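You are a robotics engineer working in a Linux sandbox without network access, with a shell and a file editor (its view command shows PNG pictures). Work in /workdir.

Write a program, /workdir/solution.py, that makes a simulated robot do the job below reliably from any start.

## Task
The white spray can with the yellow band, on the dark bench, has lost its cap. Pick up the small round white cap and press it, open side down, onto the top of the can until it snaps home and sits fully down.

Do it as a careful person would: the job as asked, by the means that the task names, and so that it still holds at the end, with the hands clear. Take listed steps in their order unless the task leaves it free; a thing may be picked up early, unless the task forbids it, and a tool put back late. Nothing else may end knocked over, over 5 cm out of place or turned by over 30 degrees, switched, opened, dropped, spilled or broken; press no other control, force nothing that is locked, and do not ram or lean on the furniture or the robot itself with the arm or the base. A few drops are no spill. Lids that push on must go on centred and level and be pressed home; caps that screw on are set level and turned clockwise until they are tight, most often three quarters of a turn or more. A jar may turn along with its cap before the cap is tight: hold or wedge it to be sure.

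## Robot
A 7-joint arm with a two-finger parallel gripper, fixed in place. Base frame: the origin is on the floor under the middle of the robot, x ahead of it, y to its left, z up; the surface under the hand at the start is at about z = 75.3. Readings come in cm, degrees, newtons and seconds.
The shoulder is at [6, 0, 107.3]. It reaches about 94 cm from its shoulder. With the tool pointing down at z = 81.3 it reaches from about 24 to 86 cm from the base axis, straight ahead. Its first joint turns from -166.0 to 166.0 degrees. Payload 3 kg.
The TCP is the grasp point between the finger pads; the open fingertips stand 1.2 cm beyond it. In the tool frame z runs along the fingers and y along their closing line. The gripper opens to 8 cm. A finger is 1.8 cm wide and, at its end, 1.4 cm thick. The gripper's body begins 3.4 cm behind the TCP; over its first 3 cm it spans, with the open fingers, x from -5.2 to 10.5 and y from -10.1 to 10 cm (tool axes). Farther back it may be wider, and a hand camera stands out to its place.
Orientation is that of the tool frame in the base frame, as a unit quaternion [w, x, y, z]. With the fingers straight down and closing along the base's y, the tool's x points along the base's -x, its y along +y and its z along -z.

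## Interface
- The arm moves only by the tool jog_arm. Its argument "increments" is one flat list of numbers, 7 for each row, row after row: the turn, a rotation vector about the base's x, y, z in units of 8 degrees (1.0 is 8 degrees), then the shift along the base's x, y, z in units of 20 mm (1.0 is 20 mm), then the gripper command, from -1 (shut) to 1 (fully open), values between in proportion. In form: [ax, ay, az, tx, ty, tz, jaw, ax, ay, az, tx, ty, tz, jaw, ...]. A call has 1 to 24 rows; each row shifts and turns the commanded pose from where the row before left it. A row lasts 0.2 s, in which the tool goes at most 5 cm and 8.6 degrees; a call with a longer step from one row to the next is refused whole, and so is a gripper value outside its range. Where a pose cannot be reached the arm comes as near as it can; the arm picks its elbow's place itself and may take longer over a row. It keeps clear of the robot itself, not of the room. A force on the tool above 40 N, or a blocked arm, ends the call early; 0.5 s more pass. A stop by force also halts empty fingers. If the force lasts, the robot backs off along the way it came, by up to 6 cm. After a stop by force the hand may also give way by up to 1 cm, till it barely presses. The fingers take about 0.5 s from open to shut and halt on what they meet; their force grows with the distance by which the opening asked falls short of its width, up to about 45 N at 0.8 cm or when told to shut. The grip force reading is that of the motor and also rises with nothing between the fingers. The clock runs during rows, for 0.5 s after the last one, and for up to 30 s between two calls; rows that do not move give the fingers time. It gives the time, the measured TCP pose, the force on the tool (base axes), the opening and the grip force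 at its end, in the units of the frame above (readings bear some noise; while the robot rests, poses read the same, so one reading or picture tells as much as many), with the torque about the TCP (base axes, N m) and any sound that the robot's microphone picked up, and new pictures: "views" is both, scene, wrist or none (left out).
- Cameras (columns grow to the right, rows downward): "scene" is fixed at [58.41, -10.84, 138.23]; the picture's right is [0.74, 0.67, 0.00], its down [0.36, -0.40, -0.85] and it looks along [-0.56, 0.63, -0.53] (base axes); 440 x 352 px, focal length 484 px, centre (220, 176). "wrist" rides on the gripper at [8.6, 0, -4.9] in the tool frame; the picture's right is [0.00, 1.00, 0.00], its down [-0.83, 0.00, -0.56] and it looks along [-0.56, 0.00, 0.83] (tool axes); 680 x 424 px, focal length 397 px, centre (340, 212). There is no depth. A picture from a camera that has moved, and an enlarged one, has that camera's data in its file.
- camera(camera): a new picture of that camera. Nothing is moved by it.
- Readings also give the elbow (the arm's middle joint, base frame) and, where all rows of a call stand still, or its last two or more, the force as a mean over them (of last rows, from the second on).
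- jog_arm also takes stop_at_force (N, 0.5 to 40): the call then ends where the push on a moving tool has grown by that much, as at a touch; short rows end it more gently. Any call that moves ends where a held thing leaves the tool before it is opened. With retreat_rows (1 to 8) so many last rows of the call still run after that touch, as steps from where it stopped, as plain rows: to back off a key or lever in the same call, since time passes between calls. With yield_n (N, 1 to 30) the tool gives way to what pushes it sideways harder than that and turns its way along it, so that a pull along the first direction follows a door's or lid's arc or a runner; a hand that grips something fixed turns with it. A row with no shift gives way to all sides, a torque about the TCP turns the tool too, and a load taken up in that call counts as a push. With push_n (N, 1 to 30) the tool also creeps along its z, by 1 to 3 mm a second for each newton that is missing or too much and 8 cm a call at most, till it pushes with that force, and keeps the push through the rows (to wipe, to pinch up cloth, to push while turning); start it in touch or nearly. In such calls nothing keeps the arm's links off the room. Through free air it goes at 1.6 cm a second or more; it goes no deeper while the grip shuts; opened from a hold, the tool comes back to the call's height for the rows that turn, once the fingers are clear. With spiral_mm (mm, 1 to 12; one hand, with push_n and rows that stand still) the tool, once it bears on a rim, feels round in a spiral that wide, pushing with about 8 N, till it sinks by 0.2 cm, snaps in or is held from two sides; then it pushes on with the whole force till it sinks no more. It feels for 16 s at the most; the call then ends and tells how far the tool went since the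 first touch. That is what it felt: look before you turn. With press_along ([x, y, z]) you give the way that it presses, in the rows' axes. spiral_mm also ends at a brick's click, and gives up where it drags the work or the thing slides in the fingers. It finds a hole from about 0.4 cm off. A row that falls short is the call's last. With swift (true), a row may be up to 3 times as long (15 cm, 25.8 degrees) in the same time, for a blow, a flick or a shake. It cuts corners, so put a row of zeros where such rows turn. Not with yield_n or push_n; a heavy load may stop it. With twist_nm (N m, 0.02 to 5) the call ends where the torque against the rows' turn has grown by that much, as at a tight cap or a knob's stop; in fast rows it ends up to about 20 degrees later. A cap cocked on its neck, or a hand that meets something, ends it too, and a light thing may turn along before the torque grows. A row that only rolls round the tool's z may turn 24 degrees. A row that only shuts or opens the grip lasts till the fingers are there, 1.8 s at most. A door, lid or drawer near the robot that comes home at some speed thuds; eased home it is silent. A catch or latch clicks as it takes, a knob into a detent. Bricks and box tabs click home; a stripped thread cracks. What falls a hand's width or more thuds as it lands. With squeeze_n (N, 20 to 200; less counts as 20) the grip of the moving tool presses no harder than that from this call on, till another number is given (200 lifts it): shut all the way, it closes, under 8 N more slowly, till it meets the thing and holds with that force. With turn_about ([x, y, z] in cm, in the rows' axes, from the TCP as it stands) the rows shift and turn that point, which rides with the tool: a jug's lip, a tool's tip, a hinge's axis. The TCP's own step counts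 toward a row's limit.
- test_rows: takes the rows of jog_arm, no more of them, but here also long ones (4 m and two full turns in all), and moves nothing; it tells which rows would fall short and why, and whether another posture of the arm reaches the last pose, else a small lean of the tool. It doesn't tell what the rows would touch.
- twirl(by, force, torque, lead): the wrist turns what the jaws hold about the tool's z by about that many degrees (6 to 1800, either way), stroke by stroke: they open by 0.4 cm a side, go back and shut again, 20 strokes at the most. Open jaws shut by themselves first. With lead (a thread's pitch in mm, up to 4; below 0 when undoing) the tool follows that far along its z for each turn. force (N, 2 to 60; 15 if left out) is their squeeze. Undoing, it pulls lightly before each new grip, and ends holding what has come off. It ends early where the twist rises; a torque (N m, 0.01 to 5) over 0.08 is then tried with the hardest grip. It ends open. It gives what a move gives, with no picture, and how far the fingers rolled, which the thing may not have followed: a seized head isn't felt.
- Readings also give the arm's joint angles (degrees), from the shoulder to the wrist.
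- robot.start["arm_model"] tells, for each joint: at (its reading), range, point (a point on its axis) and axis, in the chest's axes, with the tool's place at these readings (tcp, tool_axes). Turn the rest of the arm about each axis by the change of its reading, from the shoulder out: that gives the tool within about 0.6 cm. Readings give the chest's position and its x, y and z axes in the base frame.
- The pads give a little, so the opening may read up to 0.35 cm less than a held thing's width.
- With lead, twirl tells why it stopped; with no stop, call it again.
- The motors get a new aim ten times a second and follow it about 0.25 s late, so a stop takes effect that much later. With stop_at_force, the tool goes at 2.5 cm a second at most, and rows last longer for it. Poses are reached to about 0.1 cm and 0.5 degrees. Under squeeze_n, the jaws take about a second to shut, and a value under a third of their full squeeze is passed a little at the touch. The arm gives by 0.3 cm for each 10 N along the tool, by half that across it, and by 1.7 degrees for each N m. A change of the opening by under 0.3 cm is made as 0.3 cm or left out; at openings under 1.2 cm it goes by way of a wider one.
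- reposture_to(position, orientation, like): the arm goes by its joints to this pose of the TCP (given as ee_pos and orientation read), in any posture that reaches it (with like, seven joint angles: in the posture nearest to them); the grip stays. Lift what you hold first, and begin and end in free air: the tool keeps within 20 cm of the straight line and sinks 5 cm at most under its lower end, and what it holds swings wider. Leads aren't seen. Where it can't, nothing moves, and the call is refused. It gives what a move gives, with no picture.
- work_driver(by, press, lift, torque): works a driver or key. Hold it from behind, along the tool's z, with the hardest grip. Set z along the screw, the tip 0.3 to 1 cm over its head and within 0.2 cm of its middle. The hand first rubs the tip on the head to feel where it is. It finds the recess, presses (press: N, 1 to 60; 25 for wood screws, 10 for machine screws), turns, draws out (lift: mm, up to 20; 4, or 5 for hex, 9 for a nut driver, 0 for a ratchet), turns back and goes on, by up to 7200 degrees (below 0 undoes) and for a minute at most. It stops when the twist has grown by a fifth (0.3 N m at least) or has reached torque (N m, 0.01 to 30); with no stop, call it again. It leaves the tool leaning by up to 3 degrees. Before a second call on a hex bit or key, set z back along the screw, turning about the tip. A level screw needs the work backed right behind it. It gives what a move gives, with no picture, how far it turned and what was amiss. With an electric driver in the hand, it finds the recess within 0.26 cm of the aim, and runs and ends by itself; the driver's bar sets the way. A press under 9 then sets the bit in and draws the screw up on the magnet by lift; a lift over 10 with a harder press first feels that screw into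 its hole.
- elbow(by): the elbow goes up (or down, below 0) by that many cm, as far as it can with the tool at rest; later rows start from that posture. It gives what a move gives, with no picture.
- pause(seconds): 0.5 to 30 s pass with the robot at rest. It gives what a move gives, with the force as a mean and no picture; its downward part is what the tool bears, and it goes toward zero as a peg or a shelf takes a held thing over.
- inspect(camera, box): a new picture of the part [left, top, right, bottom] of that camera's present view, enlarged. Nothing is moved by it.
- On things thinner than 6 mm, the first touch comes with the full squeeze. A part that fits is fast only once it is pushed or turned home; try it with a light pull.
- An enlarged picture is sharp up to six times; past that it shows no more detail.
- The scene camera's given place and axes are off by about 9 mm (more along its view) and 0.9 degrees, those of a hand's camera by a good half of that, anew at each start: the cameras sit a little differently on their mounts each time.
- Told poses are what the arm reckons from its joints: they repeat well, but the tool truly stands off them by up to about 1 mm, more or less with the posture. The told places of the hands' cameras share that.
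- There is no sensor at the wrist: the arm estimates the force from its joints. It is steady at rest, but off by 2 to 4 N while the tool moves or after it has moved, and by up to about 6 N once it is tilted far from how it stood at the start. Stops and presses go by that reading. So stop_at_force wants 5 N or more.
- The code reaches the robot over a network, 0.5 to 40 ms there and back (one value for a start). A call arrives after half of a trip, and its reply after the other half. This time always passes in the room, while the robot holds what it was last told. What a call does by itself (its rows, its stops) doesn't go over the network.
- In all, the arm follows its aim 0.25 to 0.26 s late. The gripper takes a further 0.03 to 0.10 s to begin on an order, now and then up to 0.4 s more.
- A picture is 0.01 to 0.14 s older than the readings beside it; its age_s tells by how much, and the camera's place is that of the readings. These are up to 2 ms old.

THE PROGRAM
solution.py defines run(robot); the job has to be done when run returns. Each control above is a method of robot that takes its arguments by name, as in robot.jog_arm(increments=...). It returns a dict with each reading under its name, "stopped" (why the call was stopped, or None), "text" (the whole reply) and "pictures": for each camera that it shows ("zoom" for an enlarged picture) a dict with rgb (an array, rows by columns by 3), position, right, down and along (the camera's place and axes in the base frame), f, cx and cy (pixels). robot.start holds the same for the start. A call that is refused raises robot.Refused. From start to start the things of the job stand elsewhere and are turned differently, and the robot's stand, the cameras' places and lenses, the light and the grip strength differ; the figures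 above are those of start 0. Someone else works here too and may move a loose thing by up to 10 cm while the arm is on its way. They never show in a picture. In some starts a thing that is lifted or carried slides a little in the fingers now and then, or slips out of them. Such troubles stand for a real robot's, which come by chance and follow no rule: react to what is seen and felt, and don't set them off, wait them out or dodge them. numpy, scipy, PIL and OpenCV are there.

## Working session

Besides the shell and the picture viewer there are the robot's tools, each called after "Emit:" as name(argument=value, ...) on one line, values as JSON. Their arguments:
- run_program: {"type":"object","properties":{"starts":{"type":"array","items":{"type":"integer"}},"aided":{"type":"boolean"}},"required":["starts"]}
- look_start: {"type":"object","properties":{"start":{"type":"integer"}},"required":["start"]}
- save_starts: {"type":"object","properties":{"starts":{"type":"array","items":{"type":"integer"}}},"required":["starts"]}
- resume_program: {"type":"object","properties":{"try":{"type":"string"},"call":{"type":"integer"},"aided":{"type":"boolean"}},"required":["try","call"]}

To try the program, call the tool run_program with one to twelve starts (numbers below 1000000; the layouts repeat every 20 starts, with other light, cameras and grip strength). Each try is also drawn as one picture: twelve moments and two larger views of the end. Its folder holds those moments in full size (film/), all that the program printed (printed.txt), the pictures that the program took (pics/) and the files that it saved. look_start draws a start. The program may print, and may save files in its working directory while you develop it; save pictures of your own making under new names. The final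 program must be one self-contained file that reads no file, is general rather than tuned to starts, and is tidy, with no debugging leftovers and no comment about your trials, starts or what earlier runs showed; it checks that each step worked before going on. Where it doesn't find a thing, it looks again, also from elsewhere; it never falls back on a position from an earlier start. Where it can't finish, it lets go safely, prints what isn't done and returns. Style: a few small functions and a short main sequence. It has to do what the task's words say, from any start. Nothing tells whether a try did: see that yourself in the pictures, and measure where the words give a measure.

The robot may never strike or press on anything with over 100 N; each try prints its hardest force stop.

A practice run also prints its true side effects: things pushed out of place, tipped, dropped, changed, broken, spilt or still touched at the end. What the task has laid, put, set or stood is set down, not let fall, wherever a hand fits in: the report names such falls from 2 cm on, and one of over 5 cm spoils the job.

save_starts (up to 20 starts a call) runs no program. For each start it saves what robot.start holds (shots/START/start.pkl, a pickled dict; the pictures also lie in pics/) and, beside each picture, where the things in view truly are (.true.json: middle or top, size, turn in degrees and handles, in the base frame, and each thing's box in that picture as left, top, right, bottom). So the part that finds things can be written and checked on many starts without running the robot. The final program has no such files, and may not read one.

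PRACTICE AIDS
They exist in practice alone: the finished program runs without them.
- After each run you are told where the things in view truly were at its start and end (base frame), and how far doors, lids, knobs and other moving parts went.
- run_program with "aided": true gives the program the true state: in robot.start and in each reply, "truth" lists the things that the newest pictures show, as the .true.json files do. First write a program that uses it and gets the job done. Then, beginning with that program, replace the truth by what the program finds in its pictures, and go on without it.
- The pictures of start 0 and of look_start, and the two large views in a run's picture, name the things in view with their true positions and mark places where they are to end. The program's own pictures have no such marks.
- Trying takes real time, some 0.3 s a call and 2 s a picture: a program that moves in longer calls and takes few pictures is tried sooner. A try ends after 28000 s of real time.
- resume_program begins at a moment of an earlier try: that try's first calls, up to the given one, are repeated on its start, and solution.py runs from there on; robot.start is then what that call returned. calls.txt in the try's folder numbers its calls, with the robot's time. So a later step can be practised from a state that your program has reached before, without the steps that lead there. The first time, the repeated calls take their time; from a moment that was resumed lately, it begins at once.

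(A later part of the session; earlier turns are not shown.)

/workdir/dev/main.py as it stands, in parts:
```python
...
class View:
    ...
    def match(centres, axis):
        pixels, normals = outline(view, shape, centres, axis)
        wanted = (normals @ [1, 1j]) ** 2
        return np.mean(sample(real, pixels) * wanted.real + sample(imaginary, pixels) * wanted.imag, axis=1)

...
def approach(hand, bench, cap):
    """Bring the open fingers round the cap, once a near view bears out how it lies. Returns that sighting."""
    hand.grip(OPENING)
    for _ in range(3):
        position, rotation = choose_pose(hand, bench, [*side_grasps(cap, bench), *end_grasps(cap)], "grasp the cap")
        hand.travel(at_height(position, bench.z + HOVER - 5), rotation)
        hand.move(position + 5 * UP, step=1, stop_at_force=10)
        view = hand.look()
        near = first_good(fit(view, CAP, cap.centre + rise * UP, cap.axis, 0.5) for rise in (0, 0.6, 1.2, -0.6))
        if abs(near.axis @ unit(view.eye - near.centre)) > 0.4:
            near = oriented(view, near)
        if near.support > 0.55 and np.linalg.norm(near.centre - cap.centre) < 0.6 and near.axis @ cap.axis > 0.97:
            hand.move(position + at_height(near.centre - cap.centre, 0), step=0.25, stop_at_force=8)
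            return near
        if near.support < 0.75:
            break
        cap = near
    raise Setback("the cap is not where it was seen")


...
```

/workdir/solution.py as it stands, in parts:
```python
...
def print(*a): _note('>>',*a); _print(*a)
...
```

Emit:
run_program(starts=[2002,2010,2001,2005,2008,2019], aided=true)

```text
start 2002: the program ran to its end; ended at 146 s after 79 calls; force stops 0; side effects: none; picture: runs/035_start2002/film.png
truly, at the start (base frame, cm): spray can middle [19.6, 33.3, 83.0], turned -139.0 degrees; spray can cap middle [28.3, 62.5, 77.5], turned 45.0 degrees; counting tray middle [28.3, 62.5, 77.0], turned 45.0 degrees; cotton rag middle [41.1, 49.8, 75.4], its own corners [[43.4, 37.4, 75.4], [53.5, 52.1, 75.4], [38.7, 62.0, 75.4], [28.9, 47.6, 75.4]], 100% lying open
truly, at the end (base frame, cm): spray can middle [19.6, 33.2, 83.0], turned -139.0 degrees; spray can cap middle [19.6, 33.2, 90.4], turned 111.0 degrees; cotton rag middle [41.1, 49.8, 75.4], its own corners [[43.4, 37.4, 75.4], [53.5, 52.1, 75.4], [38.7, 62.0, 75.4], [28.9, 47.6, 75.4]], 100% lying open; counting tray middle [28.3, 62.5, 77.0], turned 45.0 degrees
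Setback: practice drop.
Setback: the cap is nowhere to be seen.
Done: the cap has snapped home and sits fully down on the can.

start 2010: the program ran to its end; ended at 241 s after 149 calls; force stops 0; side effects: none; picture: runs/035_start2010/film.png
truly, at the start (base frame, cm): spray can middle [16.6, 38.0, 82.2], turned 93.0 degrees; piercing punch middle [-21.2, 60.0, 86.4], turned 41.0 degrees; piercing punch middle [-15.7, 66.8, 86.4], turned -158.0 degrees; piercing punch middle [-9.4, 73.0, 86.4], turned 45.0 degrees; piercing punch middle [-3.1, 79.7, 86.4], turned 5.0 degrees
truly, at the end (base frame, cm): spray can middle [16.5, 38.0, 82.2], turned 93.0 degrees; spray can cap middle [16.5, 38.0, 89.7], turned 28.0 degrees; cotton rag middle [37.3, 53.4, 74.6], its own corners [[39.7, 41.0, 74.6], [49.6, 55.8, 74.6], [34.8, 65.6, 74.6], [25.1, 51.0, 74.6]], 100% lying open; counting tray middle [24.3, 65.9, 76.3], turned 46.0 degrees; piercing punch middle [-15.7, 66.8, 86.4], turned -158.0 degrees
Setback: practice drop.
Setback: a pose was out of reach.
Setback: the arm could not reach to set the cap down.
Done: the cap has snapped home and sits fully down on the can.

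start 2001: the program ran to its end; ended at 142 s after 93 calls; force stops 0; side effects: none; picture: runs/035_start2001/film.png
truly, at the start (base frame, cm): spray can middle [6.2, 53.9, 82.6], turned -105.0 degrees; spray can cap middle [19.6, 70.0, 77.1], turned 50.0 degrees; piercing punch middle [-14.5, 75.0, 86.8], turned 49.0 degrees; counting tray middle [19.6, 70.0, 76.6], turned 50.0 degrees
truly, at the end (base frame, cm): spray can middle [6.1, 53.9, 82.6], turned -105.0 degrees; spray can cap middle [6.1, 53.9, 90.0], turned -138.0 degrees; counting tray middle [19.6, 70.0, 76.6], turned 50.0 degrees; piercing punch middle [-14.5, 75.0, 86.8], turned 49.0 degrees; piercing punch middle [-8.7, 82.1, 86.8], turned 9.0 degrees; cotton rag middle [33.2, 58.3, 74.9], its own corners [[36.5, 46.2, 74.9], [45.4, 61.5, 74.9], [30.0, 70.3, 74.9], [21.2, 55.2, 74.9]], 100% lying open; piercing punch middle [-2.5, 88.3, 86.8], turned 9.0 degrees; piercing punch middle [3.4, 95.4, 86.8], turned -149.0 degrees
Setback: practice drop.
Done: the cap has snapped home and sits fully down on the can.

start 2005: the program ran to its end; ended at 159 s after 80 calls; force stops 0; side effects: none; picture: runs/035_start2005/film.png
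truly, at the start (base frame, cm): spray can middle [41.7, -5.8, 83.5], turned -75.0 degrees; cotton rag middle [62.9, 6.1, 75.9], its own corners [[55.7, -4.3, 75.9], [73.2, -1.1, 75.9], [69.8, 16.3, 75.9], [52.7, 13.1, 75.9]], 100% lying open
truly, at the end (base frame, cm): spray can middle [41.7, -6.0, 83.5], turned -75.0 degrees; spray can cap middle [41.7, -6.0, 91.0], turned -3.0 degrees; cotton rag middle [62.9, 6.1, 75.9], its own corners [[55.7, -4.3, 75.9], [73.2, -1.1, 75.9], [69.8, 16.3, 75.9], [52.7, 13.1, 75.9]], 100% lying open; counting tray middle [62.8, 24.1, 77.6], turned 0.0 degrees
Setback: the cap slipped out of the fingers.
Done: the cap has snapped home and sits fully down on the can.

start 2008: the program ran to its end; ended at 83 s after 58 calls; force stops 0; side effects: none; picture: runs/035_start2008/film.png
truly, at the start (base frame, cm): spray can middle [51.0, 27.8, 82.7], turned -141.0 degrees; cotton rag middle [63.2, 5.6, 75.0], its own corners [[55.2, -4.1, 75.0], [72.9, -2.5, 75.0], [71.1, 15.2, 75.0], [53.7, 13.6, 75.0]], 100% lying open
truly, at the end (base frame, cm): spray can middle [50.9, 27.8, 82.7], turned -141.0 degrees; spray can cap middle [50.9, 27.8, 90.1], turned -6.0 degrees; counting tray middle [64.7, 23.6, 76.7], turned -5.0 degrees; piercing punch middle [58.2, 53.6, 86.9], turned -46.0 degrees; piercing punch middle [40.2, 55.1, 86.9], turned 151.0 degrees; piercing punch middle [66.8, 52.1, 86.9], turned -45.0 degrees; cotton rag middle [63.2, 5.6, 75.0], its own corners [[55.2, -4.1, 75.0], [72.9, -2.5, 75.0], [71.1, 15.2, 75.0], [53.7, 13.6, 75.0]], 100% lying open; piercing punch middle [31.5, 55.2, 86.9], turned -10.0 degrees
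Setback: the cap slipped out of the fingers.
Done: the cap has snapped home and sits fully down on the can.

start 2019: the program ran to its end; ended at 297 s after 166 calls; force stops 0; side effects: spray can/cap was dropped, not set down; picture: runs/035_start2019/film.png
truly, at the start (base frame, cm): spray can middle [18.9, 60.8, 83.5], turned -68.0 degrees
truly, at the end (base frame, cm): spray can middle [18.9, 60.9, 83.5], turned -68.0 degrees; spray can cap middle [18.9, 60.9, 91.0], turned -147.0 degrees; counting tray middle [30.2, 69.1, 77.6], turned 41.0 degrees; piercing punch middle [4.2, 85.4, 87.7], turned 0.0 degrees; cotton rag middle [41.9, 55.5, 75.9], its own corners [[43.3, 42.9, 75.9], [54.5, 56.7, 75.9], [40.6, 67.8, 75.9], [29.6, 54.2, 75.9]], 100% lying open; mug middle [53.9, 72.3, 80.6], turned 41.0 degrees
Setback: practice drop.
Setback: the cap slipped out of the fingers.
Setback: the cap slipped out of the fingers.
Done: the cap has snapped home and sits fully down on the can.
```

```bash
cd /workdir; grep -l leant runs/035*/trace.txt; tr -s ' ' < runs/035_start2019/trace.txt | grep -E 'choose_pose|stopped|>>|jog \[30\].*w=(7\.9|8)|heard' | sed 's/ mug .*//; s/ = choose_pose//; s/F=\[[^]]*\]//; s/stopped: stopped in//; s/the commanded pose is//;s/the force on the tool changed by as much as was/touch/' | cut -c1-150;  tr -s ' ' < runs/035_start2019/trace.txt | grep -B2 'practice drop'| cut -c1-120
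```

```text
 grasp the cap [30.09 69.05 79. ] yaw 78 lean -0 room 0.87
#54 jog [30] t=79.4 p=[30.13, 68.65, 89.33]  w=7.04 {heard: thud}
>> Setback: practice drop.
 grasp the cap [27.5 66.42 80.61] yaw -168 lean -0 room 0.40
 grasp the cap [27.2 66.35 78.98] yaw -138 lean -20 room 0.21
 set the cap down [27.64 43.07 78.73] yaw 27 lean 60 room 3.54
#76 jog [] t=130.0 p=[26.99, 66.1, 89.64]  w=3.33 { row 5: the held thing left the tool;  }
>> Setback: the cap slipped out of the fingers.
 grasp the cap [27.84 65.2 80.61] yaw -131 lean -0 room 0.05
 set the cap down [24.62 45.08 80.03] yaw 68 lean -2 room 3.34
#94 jog [] t=173.5 p=[24.72, 45.12, 97.27]  w=2.72 { row 6: the held thing left the tool;  , heard: thud}
>> Setback: the cap slipped out of the fingers.
 grasp the cap [29.9 49.28 78.7 ] yaw 64 lean -30 room 1.51
 set the cap down [27.85 43.13 78.85] yaw 28 lean 60 room 3.58
#116 jog [6] t=215.8 p=[27.89, 43.03, 78.98]  w=5.81 { row 12: touch ask}
#117 jog [30] t=217.3 p=[27.89, 43.03, 78.98]  w=7.99 
 grasp the cap [26.79 42.53 79.52] yaw 28 lean -30 room 5.71
 set the cap down [27.53 43.01 77.73] yaw 28 lean 60 room 3.54
#134 jog [6] t=250.9 p=[27.5, 43.0, 78.1]  w=5.78 { row 9: touch aske}
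#135 jog [30] t=252.3 p=[27.5, 43.0, 78.1]  w=7.98 
 grasp the cap [26.69 42.35 78.63] yaw 64 lean -0 room 5.46
#162 jog [] t=293.3 p=[18.84, 60.99, 91.81]  w=5.88 {heard: snap}
#164 jog [30] t=295.9 p=[18.79, 60.9, 91.81]  w=7.98 
>> Done: the cap has snapped home and sits fully down on the can.
#53 jog [] t=77.4 p=[30.13, 68.65, 89.33] F=[-0.4, 0.1, -1.6] w=5.94 
#54 jog [30] t=79.4 p=[30.13, 68.65, 89.33] F=[0.0, -1.1, -0.8] w=7.04 {heard: thud}
>> Setback: practice drop.
```

```bash
cd /workdir; printf 'def run(robot):\n    robot.pause(seconds=2)\n' > solution.py
```

```text
(no output)
```

Emit:
resume_program(try="035_start2019", call=57, aided=true)

```text
start 2019: the program ran to its end; ended at 85 s after 1 calls; force stops 0; side effects: spray can/cap tipped; picture: runs/036_start2019/film.png
truly, at the start (base frame, cm): spray can middle [18.9, 60.8, 83.5], turned -68.0 degrees
truly, at the end (base frame, cm): spray can middle [18.9, 60.8, 83.5], turned -68.0 degrees; spray can cap middle [27.3, 66.2, 78.1], turned -119.0 degrees; counting tray middle [30.2, 69.1, 77.6], turned 41.0 degrees; cotton rag middle [41.9, 55.5, 75.9], its own corners [[43.3, 42.9, 75.9], [54.5, 56.7, 75.9], [40.6, 67.8, 75.9], [29.6, 54.2, 75.9]], 100% lying open; mug middle [53.9, 72.3, 80.6], turned 41.0 degrees; piercing punch middle [11.3, 90.6, 87.7], turned 0.0 degrees
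```

```bash
cd /workdir; cp dev/main.py solution.py; grep -n -B1 'practice drop' runs/035_start200[12]/trace.txt | cut -c1-150
```

```text
runs/035_start2001/trace.txt-44-#29 jog [30] t=38.0 p=[18.28, 71.01, 88.24] F=[-0.9, -1.4, -0.4] w=7.05 {heard: thud}
runs/035_start2001/trace.txt:45:>> Setback: practice drop.
--
runs/035_start2002/trace.txt-43-#28 jog [30] t=37.4 p=[26.48, 60.85, 88.88] F=[-1.6, -1.7, -1.2] w=7.03 
runs/035_start2002/trace.txt:44:>> Setback: practice drop.
```

```bash
cd /workdir; printf 'def run(robot):\n    robot.pause(seconds=2)\n' > solution.py; tr -s ' ' < runs/035_start2019/trace.txt | grep -E '^#(7[5-8]|9[2-7]) ' | cut -c1-130
```

```text
#75 test every row is in reach
#76 jog [] t=130.0 p=[26.99, 66.1, 89.64] F=[1.7, -0.3, 0.5] w=3.33 {stopped: stopped in row 5: the held thing left the tool; the 
#77 jog [30] t=131.3 p=[27.04, 66.12, 89.66] F=[1.0, -0.4, 0.7] w=7.04 
#78 test every row is in reach
#92 jog [] t=168.0 p=[27.88, 65.44, 97.37] F=[-0.5, -0.1, 0.0] w=5.82 
#93 jog [] t=171.6 p=[26.24, 55.25, 97.29] F=[1.1, 1.8, 0.7] w=5.7 
#94 jog [] t=173.5 p=[24.72, 45.12, 97.27] F=[-0.1, 0.6, 1.3] w=2.72 {stopped: stopped in row 6: the held thing left the tool; the
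#95 jog [30] t=174.9 p=[24.73, 45.13, 97.28] F=[-0.4, 0.6, 1.6] w=6.99 
#96 test every row is in reach
#97 jog [] t=175.8 p=[24.64, 45.12, 101.37] F=[-0.1, 0.5, 0.4] w=6.99 
```

Emit:
resume_program(try="035_start2019", call=80, aided=true)

```text
start 2019: the program ran to its end; ended at 140 s after 1 calls; force stops 0; side effects: spray can/cap tipped; spray can/cap was dropped, not set down; picture: runs/037_start2019/film.png
truly, at the start (base frame, cm): spray can middle [18.9, 60.8, 83.5], turned -68.0 degrees
truly, at the end (base frame, cm): spray can middle [18.9, 60.8, 83.5], turned -68.0 degrees; spray can cap middle [27.9, 66.8, 78.1], turned -125.0 degrees; counting tray middle [30.2, 69.1, 77.6], turned 41.0 degrees; cotton rag middle [41.9, 55.5, 75.9], its own corners [[43.3, 42.9, 75.9], [54.5, 56.7, 75.9], [40.6, 67.8, 75.9], [29.6, 54.2, 75.9]], 100% lying open; piercing punch middle [4.2, 85.4, 87.7], turned 0.0 degrees; piercing punch middle [11.3, 90.6, 87.7], turned 0.0 degrees; mug middle [53.9, 72.3, 80.6], turned 41.0 degrees
```

Emit:
resume_program(try="035_start2019", call=98, aided=true)

```text
start 2019: the program ran to its end; ended at 182 s after 1 calls; force stops 0; side effects: spray can/cap tipped; spray can/cap was dropped, not set down; picture: runs/038_start2019/film.png
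truly, at the start (base frame, cm): spray can middle [18.9, 60.8, 83.5], turned -68.0 degrees
truly, at the end (base frame, cm): spray can middle [18.9, 60.8, 83.5], turned -68.0 degrees; spray can cap middle [27.9, 66.8, 78.1], turned -125.0 degrees; counting tray middle [30.2, 69.1, 77.6], turned 41.0 degrees; cotton rag middle [41.9, 55.5, 75.9], its own corners [[43.3, 42.9, 75.9], [54.5, 56.7, 75.9], [40.6, 67.8, 75.9], [29.6, 54.2, 75.9]], 100% lying open; piercing punch middle [4.2, 85.4, 87.7], turned 0.0 degrees; piercing punch middle [11.3, 90.6, 87.7], turned 0.0 degrees; mug middle [53.9, 72.3, 80.6], turned 41.0 degrees
```

```bash
cd /workdir; printf 'def run(robot):\n    r = robot.pause(seconds=8)\n    print(r["width"], r.get("heard"))\n' > solution.py
```

```text
(no output)
```

Emit:
resume_program(try="035_start2019", call=75, aided=true)

```text
start 2019: the program ran to its end; ended at 137 s after 1 calls; force stops 0; side effects: spray can/cap tipped; spray can/cap is still touched; picture: runs/039_start2019/film.png
truly, at the start (base frame, cm): spray can middle [18.9, 60.8, 83.5], turned -68.0 degrees
truly, at the end (base frame, cm): spray can middle [18.9, 60.8, 83.5], turned -68.0 degrees; spray can cap middle [27.3, 66.2, 78.1], turned -119.0 degrees; counting tray middle [30.2, 69.1, 77.6], turned 41.0 degrees; cotton rag middle [41.9, 55.5, 75.9], its own corners [[43.3, 42.9, 75.9], [54.5, 56.7, 75.9], [40.6, 67.8, 75.9], [29.6, 54.2, 75.9]], 100% lying open; mug middle [53.9, 72.3, 80.6], turned 41.0 degrees
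5.89 None
```

Emit:
resume_program(try="035_start2019", call=76, aided=true)

```text
start 2019: the program ran to its end; ended at 139 s after 1 calls; force stops 0; side effects: spray can/cap tipped; spray can/cap is still touched; picture: runs/040_start2019/film.png
truly, at the start (base frame, cm): spray can middle [18.9, 60.8, 83.5], turned -68.0 degrees
truly, at the end (base frame, cm): spray can middle [18.9, 60.8, 83.5], turned -68.0 degrees; spray can cap middle [27.3, 66.3, 96.4], turned -119.0 degrees; counting tray middle [30.2, 69.1, 77.6], turned 41.0 degrees; cotton rag middle [41.9, 55.5, 75.9], its own corners [[43.3, 42.9, 75.9], [54.5, 56.7, 75.9], [40.6, 67.8, 75.9], [29.6, 54.2, 75.9]], 100% lying open; mug middle [53.9, 72.3, 80.6], turned 41.0 degrees; piercing punch middle [-9.5, 73.7, 87.7], turned -163.0 degrees; piercing punch middle [-15.7, 67.5, 87.7], turned 36.0 degrees
5.89 None
```

```bash
cd /workdir; cp dev/main.py solution.py; cat > dev/slips.py <<'E'
import glob,re,numpy as np,collections
out=collections.defaultdict(list)
for f in sorted(glob.glob('/workdir/runs/0[23]*/trace.txt')):
    cap=None; cur=None
    for l in open(f):
        l=re.sub(' +',' ',l)
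        if m:=re.search(r'= first_good \[(.*?)\] \[(.*?)\]',l): cap=np.array(m[1].split(),float); ax=float(m[2].split()[2])
        if m:=re.match(r'#(\d+) jog \[(.*?)\] t=\S+ p=\[(.*?)\] F=.*? w=(\S+)',l):
            p=np.array(m[3].split(','),float); w=float(m[4])
            if m[2]=='30' and 3<w<6.4: cur=[f.split('/')[3].replace('start',''),round(p[2]-cap[2],1),round(ax,1),p[2],[w]]
            elif cur and 'left the' in l: out['shallow' if cur[1]>1.2 else 'deep'].append(f"{cur[0]} d={cur[1]} ax={cur[2]} h={p[2]-cur[3]:.0f} {cur[4][-2:]}->{w}"); cur=None
            elif cur and m[2]=='30': out['ok shallow' if cur[1]>1.2 else 'ok deep'].append(f"{cur[1]}/{cur[2]}"); cur=None
            elif cur: cur[4].append(w)
print({k:len(v) for k,v in out.items()}); print(*out['shallow'],sep='\n'); print(out['ok shallow'])
print(*[x for x in out['deep'] if int(re.search('h=(\S+)',x)[1])>12],sep='\n')
E
python3 dev/slips.py 2>/dev/null
```

```text
(no output)
```

```bash
cd /workdir; python3 dev/slips.py 2>&1 | tail -3; sed -i "s/and 3<w<6.4:/and 3<w<6.4 and cap is not None:/; s/0\[23\]\*/0[23][0-9]_*/" dev/slips.py; python3 dev/slips.py 2>&1 | tail -50
```

```text
    if m[2]=='30' and 3<w<6.4: cur=[f.split('/')[3].replace('start',''),round(p[2]-cap[2],1),round(ax,1),p[2],[w]]
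                                                                                   ~~~^^^
TypeError: 'NoneType' object is not subscriptable
/workdir/dev/slips.py:15: SyntaxWarning: invalid escape sequence '\S'
  print(*[x for x in out['deep'] if int(re.search('h=(\S+)',x)[1])>12],sep='\n')
{'ok deep': 115, 'deep': 24, 'ok shallow': 23, 'shallow': 5}
026_5 d=2.2 ax=1.0 h=17 [5.71, 4.84]->0.09
032_2006 d=2.5 ax=0.0 h=4 [3.67, 3.7]->0.0
033_2006 d=2.2 ax=0.0 h=4 [3.81]->0.0
033_2006 d=2.0 ax=-0.0 h=4 [3.67, 3.67]->0.0
035_2019 d=2.4 ax=-1.0 h=17 [5.82, 5.7]->2.72
['2.3/-1.0', '2.5/1.0', '2.1/1.0', '1.7/1.0', '2.1/1.0', '2.5/1.0', '2.4/1.0', '2.3/1.0', '2.6/0.0', '2.4/-0.0', '1.3/-0.0', '2.0/0.0', '2.4/0.0', '2.5/0.0', '2.8/0.0', '2.6/0.0', '1.3/-0.0', '1.7/-0.0', '1.8/1.0', '2.2/-0.0', '2.4/-0.0', '2.6/-1.0', '2.6/-1.0']
025_11 d=0.8 ax=1.0 h=15 [5.89]->0.0
033_2004 d=0.8 ax=1.0 h=18 [5.92]->0.0
033_2004 d=0.8 ax=1.0 h=19 [5.82, 4.88]->0.0
033_2006 d=0.7 ax=1.0 h=17 [5.94, 5.94]->0.0
033_2006 d=0.7 ax=1.0 h=14 [5.86]->0.0
034_2017 d=0.7 ax=1.0 h=17 [5.94]->5.13
```

```bash
cd /workdir; cp dev/main.py solution.py; python3 -m pyflakes solution.py 2>&1 | head -3; wc -l solution.py; diff dev/main_v1.py solution.py | grep '^>' | cut -c3-
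```

```text
python3.13: No module named pyflakes
835 solution.py
def by_its_ends(axis_in_tool):
    """Whether the fingers close along the cap's axis, not across it."""
    return abs(axis_in_tool[1]) > 0.7


        self.bright = self.yellow | (self.value > 125)
    FINGER = np.r_[box((-1, 1), (CAP.height / 2, OPENING / 2 + 1.6), (-0.8, FINGERTIP), step=0.5),
        self.views = []
    def open_area(self):
        """The middle of the bench's open part, in front of tray and mug, and its direction, which the tray shows."""
        if self.tray is None:
            return self.cap, bearing(self.cap)
        tray = at_height(self.tray.mean(axis=0), self.z)
        ahead = bearing(tray if self.mug is None else (4 * tray + self.mug) / 5)
        skew = (yaw_of(self.tray[1] - self.tray[0]) - ahead + 45) % 90 - 45
        return polar(ahead, apart(tray, SHOULDER) - 24, self.z), ahead + skew

    def is_under(self, point):
        """Whether the bench's open part lies under this point."""
        middle, direction = self.open_area()
        return all(abs((point - middle) @ heading(direction + turn)) < 20 for turn in (0, 90))

    def clutter(self, spot):
        """The share of the dark top round this spot that most views show covered, as by the rag."""
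        patch = at_height(spot, self.z) + [r * heading(a) for r in (2, 4, 6) for a in range(0, 360, 20)]
        votes = sum(sample(view.bright - 0.5, view.project(patch)) for view in self.views)
        return np.mean(votes > 0)

        self.views.append(view)
    def obstacles(self, with_can):
        """The can, the mug and the tray as upright posts with a margin: rows of x, y, radius and height."""
        posts = [(*self.can[:2], CAN.radius + 0.8, CAN.height + NOZZLE_HEIGHT)] if with_can else []
        return np.reshape(posts, (-1, 4))

    def clearance(self, position, rotation):
        """The room that the hand has in this pose. A low wrist has none beside the bench, where furniture may stand."""
        heel = position - 20.7 * along
        if heel[2] < self.z + 19 and not self.is_under(heel):
            return -1
        wrist = heel + 8.8 * unit(to_elbow - (to_elbow @ along) * along)
        posts = self.obstacles(with_can=np.linalg.norm(position - self.can - SEAT) > 3)
        if self.load is None:
            return False
        return abs(self.reply["width"] - (CAP.height if by_its_ends(self.load.axis) else 2 * CAP.radius)) < 0.6
        return self.holding and self.load.axis[2] < -0.965 and abs(self.load.centre[0]) < 1
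        return sum(cost for failed, cost in self.failed if all(np.linalg.norm(change(pose, failed), axis=1) < (8, 9)))
def viewpoint(place, bench, stand_off):
    """A pose from which the wrist camera sees this place, without the can in between."""
    yaws = bearing(place) + np.array([0, 75, -75])
    yaw = max(yaws, key=lambda a: min(apart(place - stand_off * heading(a), bench.can), 7)) if stand_off else yaws[0]
    position = place - stand_off * heading(yaw)
    return polar(bearing(position), np.clip(apart(position, SHOULDER), 32, 72), bench.z + HOVER), facing(yaw)


            pose = viewpoint(place, bench, stand_off)
    hand.straighten(bearing(hand.position))
    bench.views = [View(hand.picture("scene"))] + [view for view, _ in sightings]
    if not ranked:
        raise Setback(f"there is no room to {purpose}", cost=8)
    hand.straighten(bearing(bench.can))
    raise Setback(f"the arm could not reach to {purpose}")
def side_grasps(cap, bench):
    ways = [(over_rim, 0, 0)] + [(deep, lean, 0) for lean in (0, -20, *LEAN_RANGE)]
    ways += [(deep, 0, roll) for roll in (14, -14, 28, -28)]
        cost = turning + abs(roll) + 2 * max(lean, 0) + 25 * (z - deep) + 0.05 * abs(wrap(yaw - ahead))
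def end_grasps(cap):
    """Grasps of a cap on its side by its top and its rim: they only serve to get it out of a tight spot."""
    if abs(cap.axis[2]) > 0.25:
        return
    for turn, skew, lean in product((90, -90), (0, 12, -12), (0, *LEAN_RANGE)):
        rotation = facing(yaw_of(cap.axis) + turn + skew, lean)
        yield 200 + abs(lean) + 3 * abs(skew), [(cap.centre - rotation.apply((CAP.radius - 0.5) * UP), rotation)]


        position, rotation = choose_pose(hand, bench, [*side_grasps(cap, bench), *end_grasps(cap)], "grasp the cap")
            hand.move(position + at_height(near.centre - cap.centre, 0), step=0.25, stop_at_force=8)
    axis = hand.rotation.inv().apply(cap.axis)
    squared_up = unit(axis * ([0, 1, 0] if by_its_ends(axis) else [1, 0, 1]))
    hand.carries(cap._replace(axis=hand.rotation.apply(squared_up)))
def resting_lean(axis_in_tool):
    """The lean at which the held cap comes to rest upright or, failing that, on its side or its top."""
    needed = 0 if by_its_ends(axis_in_tool) else righting_lean(axis_in_tool)
    if abs(needed - lean) < 35 or abs(abs(needed - lean) - 90) < 15:
        return lean
    return np.clip((needed + 45) % 90 - 45, *LEAN_RANGE)


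def resting_places(load, bench):
    """Poses that rest the held cap on the bare bench, each with the grasp that would follow."""
    lean = resting_lean(load.axis)
    axis = facing(0, lean).apply(load.axis)
    height = abs(axis[2]) * CAP.height / 2 + np.hypot(*axis[:2]) * CAP.radius
    middle, direction = bench.open_area()
    for ahead, aside in product(np.linspace(-8, 8, 5), np.linspace(-14, 14, 9)):
        spot = at_height(middle, bench.z + height) + ahead * heading(direction) + aside * heading(direction + 90)
        cost = abs(aside) + abs(apart(spot, SHOULDER) - 48) + apart(spot, bench.cap) / 2 + 300 * bench.clutter(spot)
        for turn in range(-100, 181, 20):
            yaw = bearing(middle) + turn
            release = spot - facing(yaw, lean).apply(load.centre), facing(yaw, lean)
            regrasp = spot + 0.5 * UP, facing(yaw) if abs(axis[2]) > 0.7 else facing(yaw + yaw_of(-axis), -20)
            yield cost + abs(turn) / 10, [release, regrasp]
```

Emit:
run_program(starts=[3000,3001,3002,3003,3004,3005,3006,3007,3008,3009], aided=false)

```text
start 3000: the program ran to its end; ended at 48 s after 40 calls; force stops 0; side effects: none; picture: runs/041_start3000/film.png
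truly, at the start (base frame, cm): spray can middle [23.3, 34.7, 82.3], turned 58.0 degrees; piercing punch middle [-13.9, 66.8, 86.5], turned -155.0 degrees; piercing punch middle [-19.1, 59.8, 86.5], turned 43.0 degrees; piercing punch middle [-7.9, 73.2, 86.5], turned 48.0 degrees; spray can cap middle [26.1, 67.6, 76.9], turned 48.0 degrees
truly, at the end (base frame, cm): spray can middle [23.3, 34.7, 82.3], turned 58.0 degrees; spray can cap middle [23.3, 34.7, 89.8], turned 49.0 degrees; cotton rag middle [39.6, 55.7, 74.7], its own corners [[42.6, 43.4, 74.7], [51.9, 58.6, 74.7], [36.6, 67.7, 74.7], [27.5, 52.8, 74.7]], 100% lying open; counting tray middle [26.1, 67.6, 76.3], turned 48.0 degrees
Done: the cap has snapped home and sits fully down on the can.

start 3001: the program ran to its end; ended at 58 s after 45 calls; force stops 0; side effects: none; picture: runs/041_start3001/film.png
truly, at the start (base frame, cm): spray can middle [6.1, 53.9, 82.9], turned -105.0 degrees; piercing punch middle [-25.6, 61.4, 87.1], turned 44.0 degrees; piercing punch middle [-20.4, 68.4, 87.1], turned -154.0 degrees; piercing punch middle [-14.6, 75.0, 87.1], turned 49.0 degrees; piercing punch middle [-8.7, 82.1, 87.1], turned 9.0 degrees
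truly, at the end (base frame, cm): spray can middle [6.1, 53.9, 82.9], turned -105.0 degrees; spray can cap middle [6.1, 53.9, 90.3], turned 50.0 degrees; counting tray middle [19.5, 70.0, 76.9], turned 50.0 degrees; piercing punch middle [-20.4, 68.4, 87.1], turned -154.0 degrees; piercing punch middle [-14.6, 75.0, 87.1], turned 49.0 degrees; piercing punch middle [-8.7, 82.1, 87.1], turned 9.0 degrees; piercing punch middle [-25.6, 61.4, 87.1], turned 44.0 degrees; cotton rag middle [33.2, 58.3, 75.2], its own corners [[36.5, 46.2, 75.2], [45.4, 61.5, 75.2], [30.0, 70.3, 75.2], [21.2, 55.2, 75.2]], 100% lying open; piercing punch middle [-2.5, 88.3, 87.1], turned 9.0 degrees
Done: the cap has snapped home and sits fully down on the can.

start 3002: the program ran to its end; ended at 597 s after 213 calls; force stops 0; side effects: spray can/cap on the floor; picture: runs/041_start3002/film.png
truly, at the start (base frame, cm): spray can middle [19.6, 33.3, 82.5], turned -139.0 degrees; piercing punch middle [-11.7, 63.9, 86.7], turned -159.0 degrees; spray can cap middle [28.3, 62.5, 77.0], turned 45.0 degrees; piercing punch middle [-5.3, 70.0, 86.7], turned 45.0 degrees; counting tray middle [28.3, 62.5, 76.5], turned 45.0 degrees; piercing punch middle [-17.3, 57.2, 86.7], turned 40.0 degrees; piercing punch middle [1.0, 76.7, 86.7], turned 4.0 degrees; cotton rag middle [41.1, 49.8, 74.9], its own corners [[43.4, 37.4, 74.9], [53.5, 52.1, 74.9], [38.7, 62.0, 74.9], [28.9, 47.6, 74.9]], 100% lying open
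truly, at the end (base frame, cm): cotton rag middle [41.1, 49.8, 74.9], its own corners [[43.4, 37.4, 74.9], [53.5, 52.1, 74.9], [38.7, 62.0, 74.9], [28.9, 47.6, 74.9]], 100% lying open
Setback: the cap slipped out of the fingers.
Setback: the cap slipped out of the fingers.
Setback: the cap is nowhere to be seen.
Setback: the cap is nowhere to be seen.
Setback: the cap is nowhere to be seen.
Not done: the cap has not snapped home on the can.

start 3003: the program ran to its end; ended at 48 s after 44 calls; force stops 0; side effects: none; picture: runs/041_start3003/film.png
truly, at the start (base frame, cm): spray can middle [16.2, 53.1, 82.6], turned 42.0 degrees; piercing punch middle [-11.1, 72.3, 86.8], turned -161.0 degrees; piercing punch middle [-17.0, 65.9, 86.8], turned 38.0 degrees; piercing punch middle [-4.5, 78.2, 86.8], turned 42.0 degrees; piercing punch middle [2.1, 84.6, 86.8], turned 2.0 degrees
truly, at the end (base frame, cm): spray can middle [16.2, 53.1, 82.6], turned 42.0 degrees; spray can cap middle [16.2, 53.1, 90.0], turned 43.0 degrees; counting tray middle [28.8, 69.3, 76.6], turned 43.0 degrees; piercing punch middle [-11.1, 72.3, 86.8], turned -161.0 degrees; cotton rag middle [41.0, 56.1, 75.0], its own corners [[42.8, 43.7, 75.0], [53.5, 57.9, 75.0], [39.2, 68.4, 75.0], [28.8, 54.4, 75.0]], 100% lying open; piercing punch middle [-4.5, 78.2, 86.8], turned 42.0 degrees; piercing punch middle [2.1, 84.6, 86.8], turned 2.0 degrees; piercing punch middle [9.0, 90.0, 86.8], turned 3.0 degrees
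Done: the cap has snapped home and sits fully down on the can.

start 3004: the program ran to its end; ended at 49 s after 42 calls; force stops 0; side effects: none; picture: runs/041_start3004/film.png
truly, at the start (base frame, cm): spray can middle [25.1, 44.0, 83.3], turned 110.0 degrees; cotton rag middle [42.4, 56.3, 75.6], its own corners [[44.2, 43.8, 75.6], [54.8, 58.1, 75.6], [40.5, 68.5, 75.6], [30.1, 54.5, 75.6]], 100% lying open
truly, at the end (base frame, cm): spray can middle [25.1, 44.0, 83.3], turned 110.0 degrees; spray can cap middle [25.1, 44.0, 90.7], turned 43.0 degrees; cotton rag middle [42.4, 56.3, 75.6], its own corners [[44.2, 43.8, 75.6], [54.8, 58.1, 75.6], [40.5, 68.5, 75.6], [30.1, 54.5, 75.6]], 100% lying open; counting tray middle [30.0, 69.4, 77.3], turned 43.0 degrees
Done: the cap has snapped home and sits fully down on the can.

start 3005: the program ran to its end; ended at 49 s after 41 calls; force stops 0; side effects: none; picture: runs/041_start3005/film.png
truly, at the start (base frame, cm): spray can middle [41.7, -5.8, 82.8], turned -75.0 degrees; cotton rag middle [62.9, 6.0, 75.2], its own corners [[55.7, -4.3, 75.2], [73.2, -1.1, 75.2], [69.8, 16.3, 75.2], [52.7, 13.1, 75.2]], 100% lying open
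truly, at the end (base frame, cm): spray can middle [41.7, -5.8, 82.8], turned -75.0 degrees; spray can cap middle [41.7, -5.8, 90.2], turned 0.0 degrees; cotton rag middle [62.9, 6.0, 75.2], its own corners [[55.7, -4.3, 75.2], [73.2, -1.1, 75.2], [69.8, 16.3, 75.2], [52.7, 13.1, 75.2]], 100% lying open; counting tray middle [62.8, 24.1, 76.8], turned 0.0 degrees
Done: the cap has snapped home and sits fully down on the can.

start 3006: the program ran to its end; ended at 630 s after 288 calls; force stops 0; side effects: spray can/cap tipped; picture: runs/041_start3006/film.png
truly, at the start (base frame, cm): spray can middle [38.7, 25.7, 82.8], turned 152.0 degrees; cotton rag middle [62.7, 14.8, 75.2], its own corners [[55.5, 4.4, 75.2], [73.0, 7.6, 75.2], [69.7, 25.0, 75.2], [52.5, 21.9, 75.2]], 100% lying open; spray can cap middle [62.7, 32.8, 77.3], turned 0.0 degrees; mug middle [82.7, 19.8, 79.8], turned 0.0 degrees
truly, at the end (base frame, cm): spray can middle [38.7, 25.7, 82.8], turned 152.0 degrees; spray can cap middle [31.8, 6.8, 76.9], turned 5.0 degrees
Setback: the cap slipped out of the fingers.
Setback: the cap slipped out of the fingers.
Setback: the cap slipped out of the fingers.
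Setback: the cap slipped out of the fingers.
Setback: the cap slipped out of the fingers.
Setback: the cap is nowhere to be seen.
Setback: the cap is nowhere to be seen.
Setback: the cap is nowhere to be seen.
Not done: the cap has not snapped home on the can.

start 3007: the program ran to its end; ended at 51 s after 41 calls; force stops 0; side effects: none; picture: runs/041_start3007/film.png
truly, at the start (base frame, cm): spray can middle [3.0, 41.5, 83.0], turned 44.0 degrees
truly, at the end (base frame, cm): spray can middle [3.0, 41.5, 83.0], turned 43.0 degrees; spray can cap middle [3.0, 41.5, 90.4], turned 45.0 degrees; piercing punch middle [-21.2, 63.6, 87.2], turned 40.0 degrees; counting tray middle [24.5, 68.7, 77.0], turned 45.0 degrees
Done: the cap has snapped home and sits fully down on the can.

start 3008: the program ran to its end; ended at 50 s after 41 calls; force stops 0; side effects: none; picture: runs/041_start3008/film.png
truly, at the start (base frame, cm): spray can middle [51.0, 27.8, 82.4], turned -141.0 degrees
truly, at the end (base frame, cm): spray can middle [51.0, 27.8, 82.4], turned -141.0 degrees; spray can cap middle [51.0, 27.8, 89.8], turned -5.0 degrees; counting tray middle [64.7, 23.6, 76.4], turned -5.0 degrees; piercing punch middle [49.0, 54.2, 86.6], turned -5.0 degrees; piercing punch middle [58.2, 53.6, 86.6], turned -46.0 degrees; piercing punch middle [66.8, 52.1, 86.6], turned -45.0 degrees; cotton rag middle [63.2, 5.6, 74.7], its own corners [[55.2, -4.1, 74.7], [72.9, -2.5, 74.7], [71.1, 15.2, 74.7], [53.7, 13.6, 74.7]], 100% lying open; mug middle [83.6, 8.9, 79.4], turned -5.0 degrees
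Done: the cap has snapped home and sits fully down on the can.

start 3009: the program ran to its end; ended at 59 s after 45 calls; force stops 0; side effects: none; picture: runs/041_start3009/film.png
truly, at the start (base frame, cm): spray can middle [14.3, 46.8, 83.1], turned -80.0 degrees; piercing punch middle [-16.7, 60.3, 87.3], turned 42.0 degrees; piercing punch middle [-11.3, 67.2, 87.3], turned -156.0 degrees; piercing punch middle [-5.2, 73.6, 87.3], turned 47.0 degrees
truly, at the end (base frame, cm): spray can middle [14.3, 46.8, 83.1], turned -80.0 degrees; spray can cap middle [14.3, 46.8, 90.5], turned 48.0 degrees; piercing punch middle [-11.3, 67.2, 87.3], turned -156.0 degrees; counting tray middle [28.7, 67.3, 77.1], turned 47.0 degrees; piercing punch middle [-5.2, 73.6, 87.3], turned 47.0 degrees; piercing punch middle [-16.7, 60.3, 87.3], turned 42.0 degrees; cotton rag middle [41.9, 55.1, 75.4], its own corners [[44.7, 42.8, 75.4], [54.2, 57.9, 75.4], [39.1, 67.2, 75.4], [29.8, 52.5, 75.4]], 100% lying open; piercing punch middle [0.9, 80.4, 87.3], turned 7.0 degrees
Done: the cap has snapped home and sits fully down on the can.
```

```bash
cd /workdir; ls; ls runs | tail -15; ls runs/041_start3006 runs/041_start3006/pics | head -80; cat runs/041_start3006/printed.txt
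```

```text
dev
dump.py
dump2.py
pics
runs
shots
solution.py
start0
036_start2019
037_start2019
038_start2019
039_start2019
040_start2019
041_start3000
041_start3001
041_start3002
041_start3003
041_start3004
041_start3005
041_start3006
041_start3007
041_start3008
041_start3009
runs/041_start3006:
calls.txt
film
film.png
pics
printed.txt
solution.py

runs/041_start3006/pics:
000_scene.json
000_scene.png
000_wrist.json
000_wrist.png
001_scene.json
001_scene.png
004_wrist.json
004_wrist.png
005_wrist.json
005_wrist.png
008_wrist.json
008_wrist.png
010_wrist.json
010_wrist.png
012_wrist.json
012_wrist.png
013_scene.json
013_scene.png
014_scene.json
014_scene.png
018_wrist.json
018_wrist.png
025_wrist.json
025_wrist.png
035_wrist.json
035_wrist.png
041_wrist.json
041_wrist.png
046_wrist.json
046_wrist.png
053_wrist.json
053_wrist.png
054_scene.json
054_scene.png
057_wrist.json
057_wrist.png
064_wrist.json
064_wrist.png
077_wrist.json
077_wrist.png
078_scene.json
078_scene.png
082_wrist.json
082_wrist.png
086_wrist.json
086_wrist.png
089_wrist.json
089_wrist.png
096_wrist.json
096_wrist.png
108_wrist.json
108_wrist.png
114_wrist.json
114_wrist.png
130_wrist.json
130_wrist.png
136_wrist.json
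136_wrist.png
151_wrist.json
151_wrist.png
157_wrist.json
157_wrist.png
161_wrist.json
161_wrist.png
168_wrist.json
168_wrist.png
169_scene.json
169_scene.png
172_wrist.json
172_wrist.png
175_wrist.json
Setback: the cap slipped out of the fingers.
Setback: the cap slipped out of the fingers.
Setback: the cap slipped out of the fingers.
Setback: the cap slipped out of the fingers.
Setback: the cap slipped out of the fingers.
Setback: the cap is nowhere to be seen.
Setback: the cap is nowhere to be seen.
Setback: the cap is nowhere to be seen.
Not done: the cap has not snapped home on the can.
```

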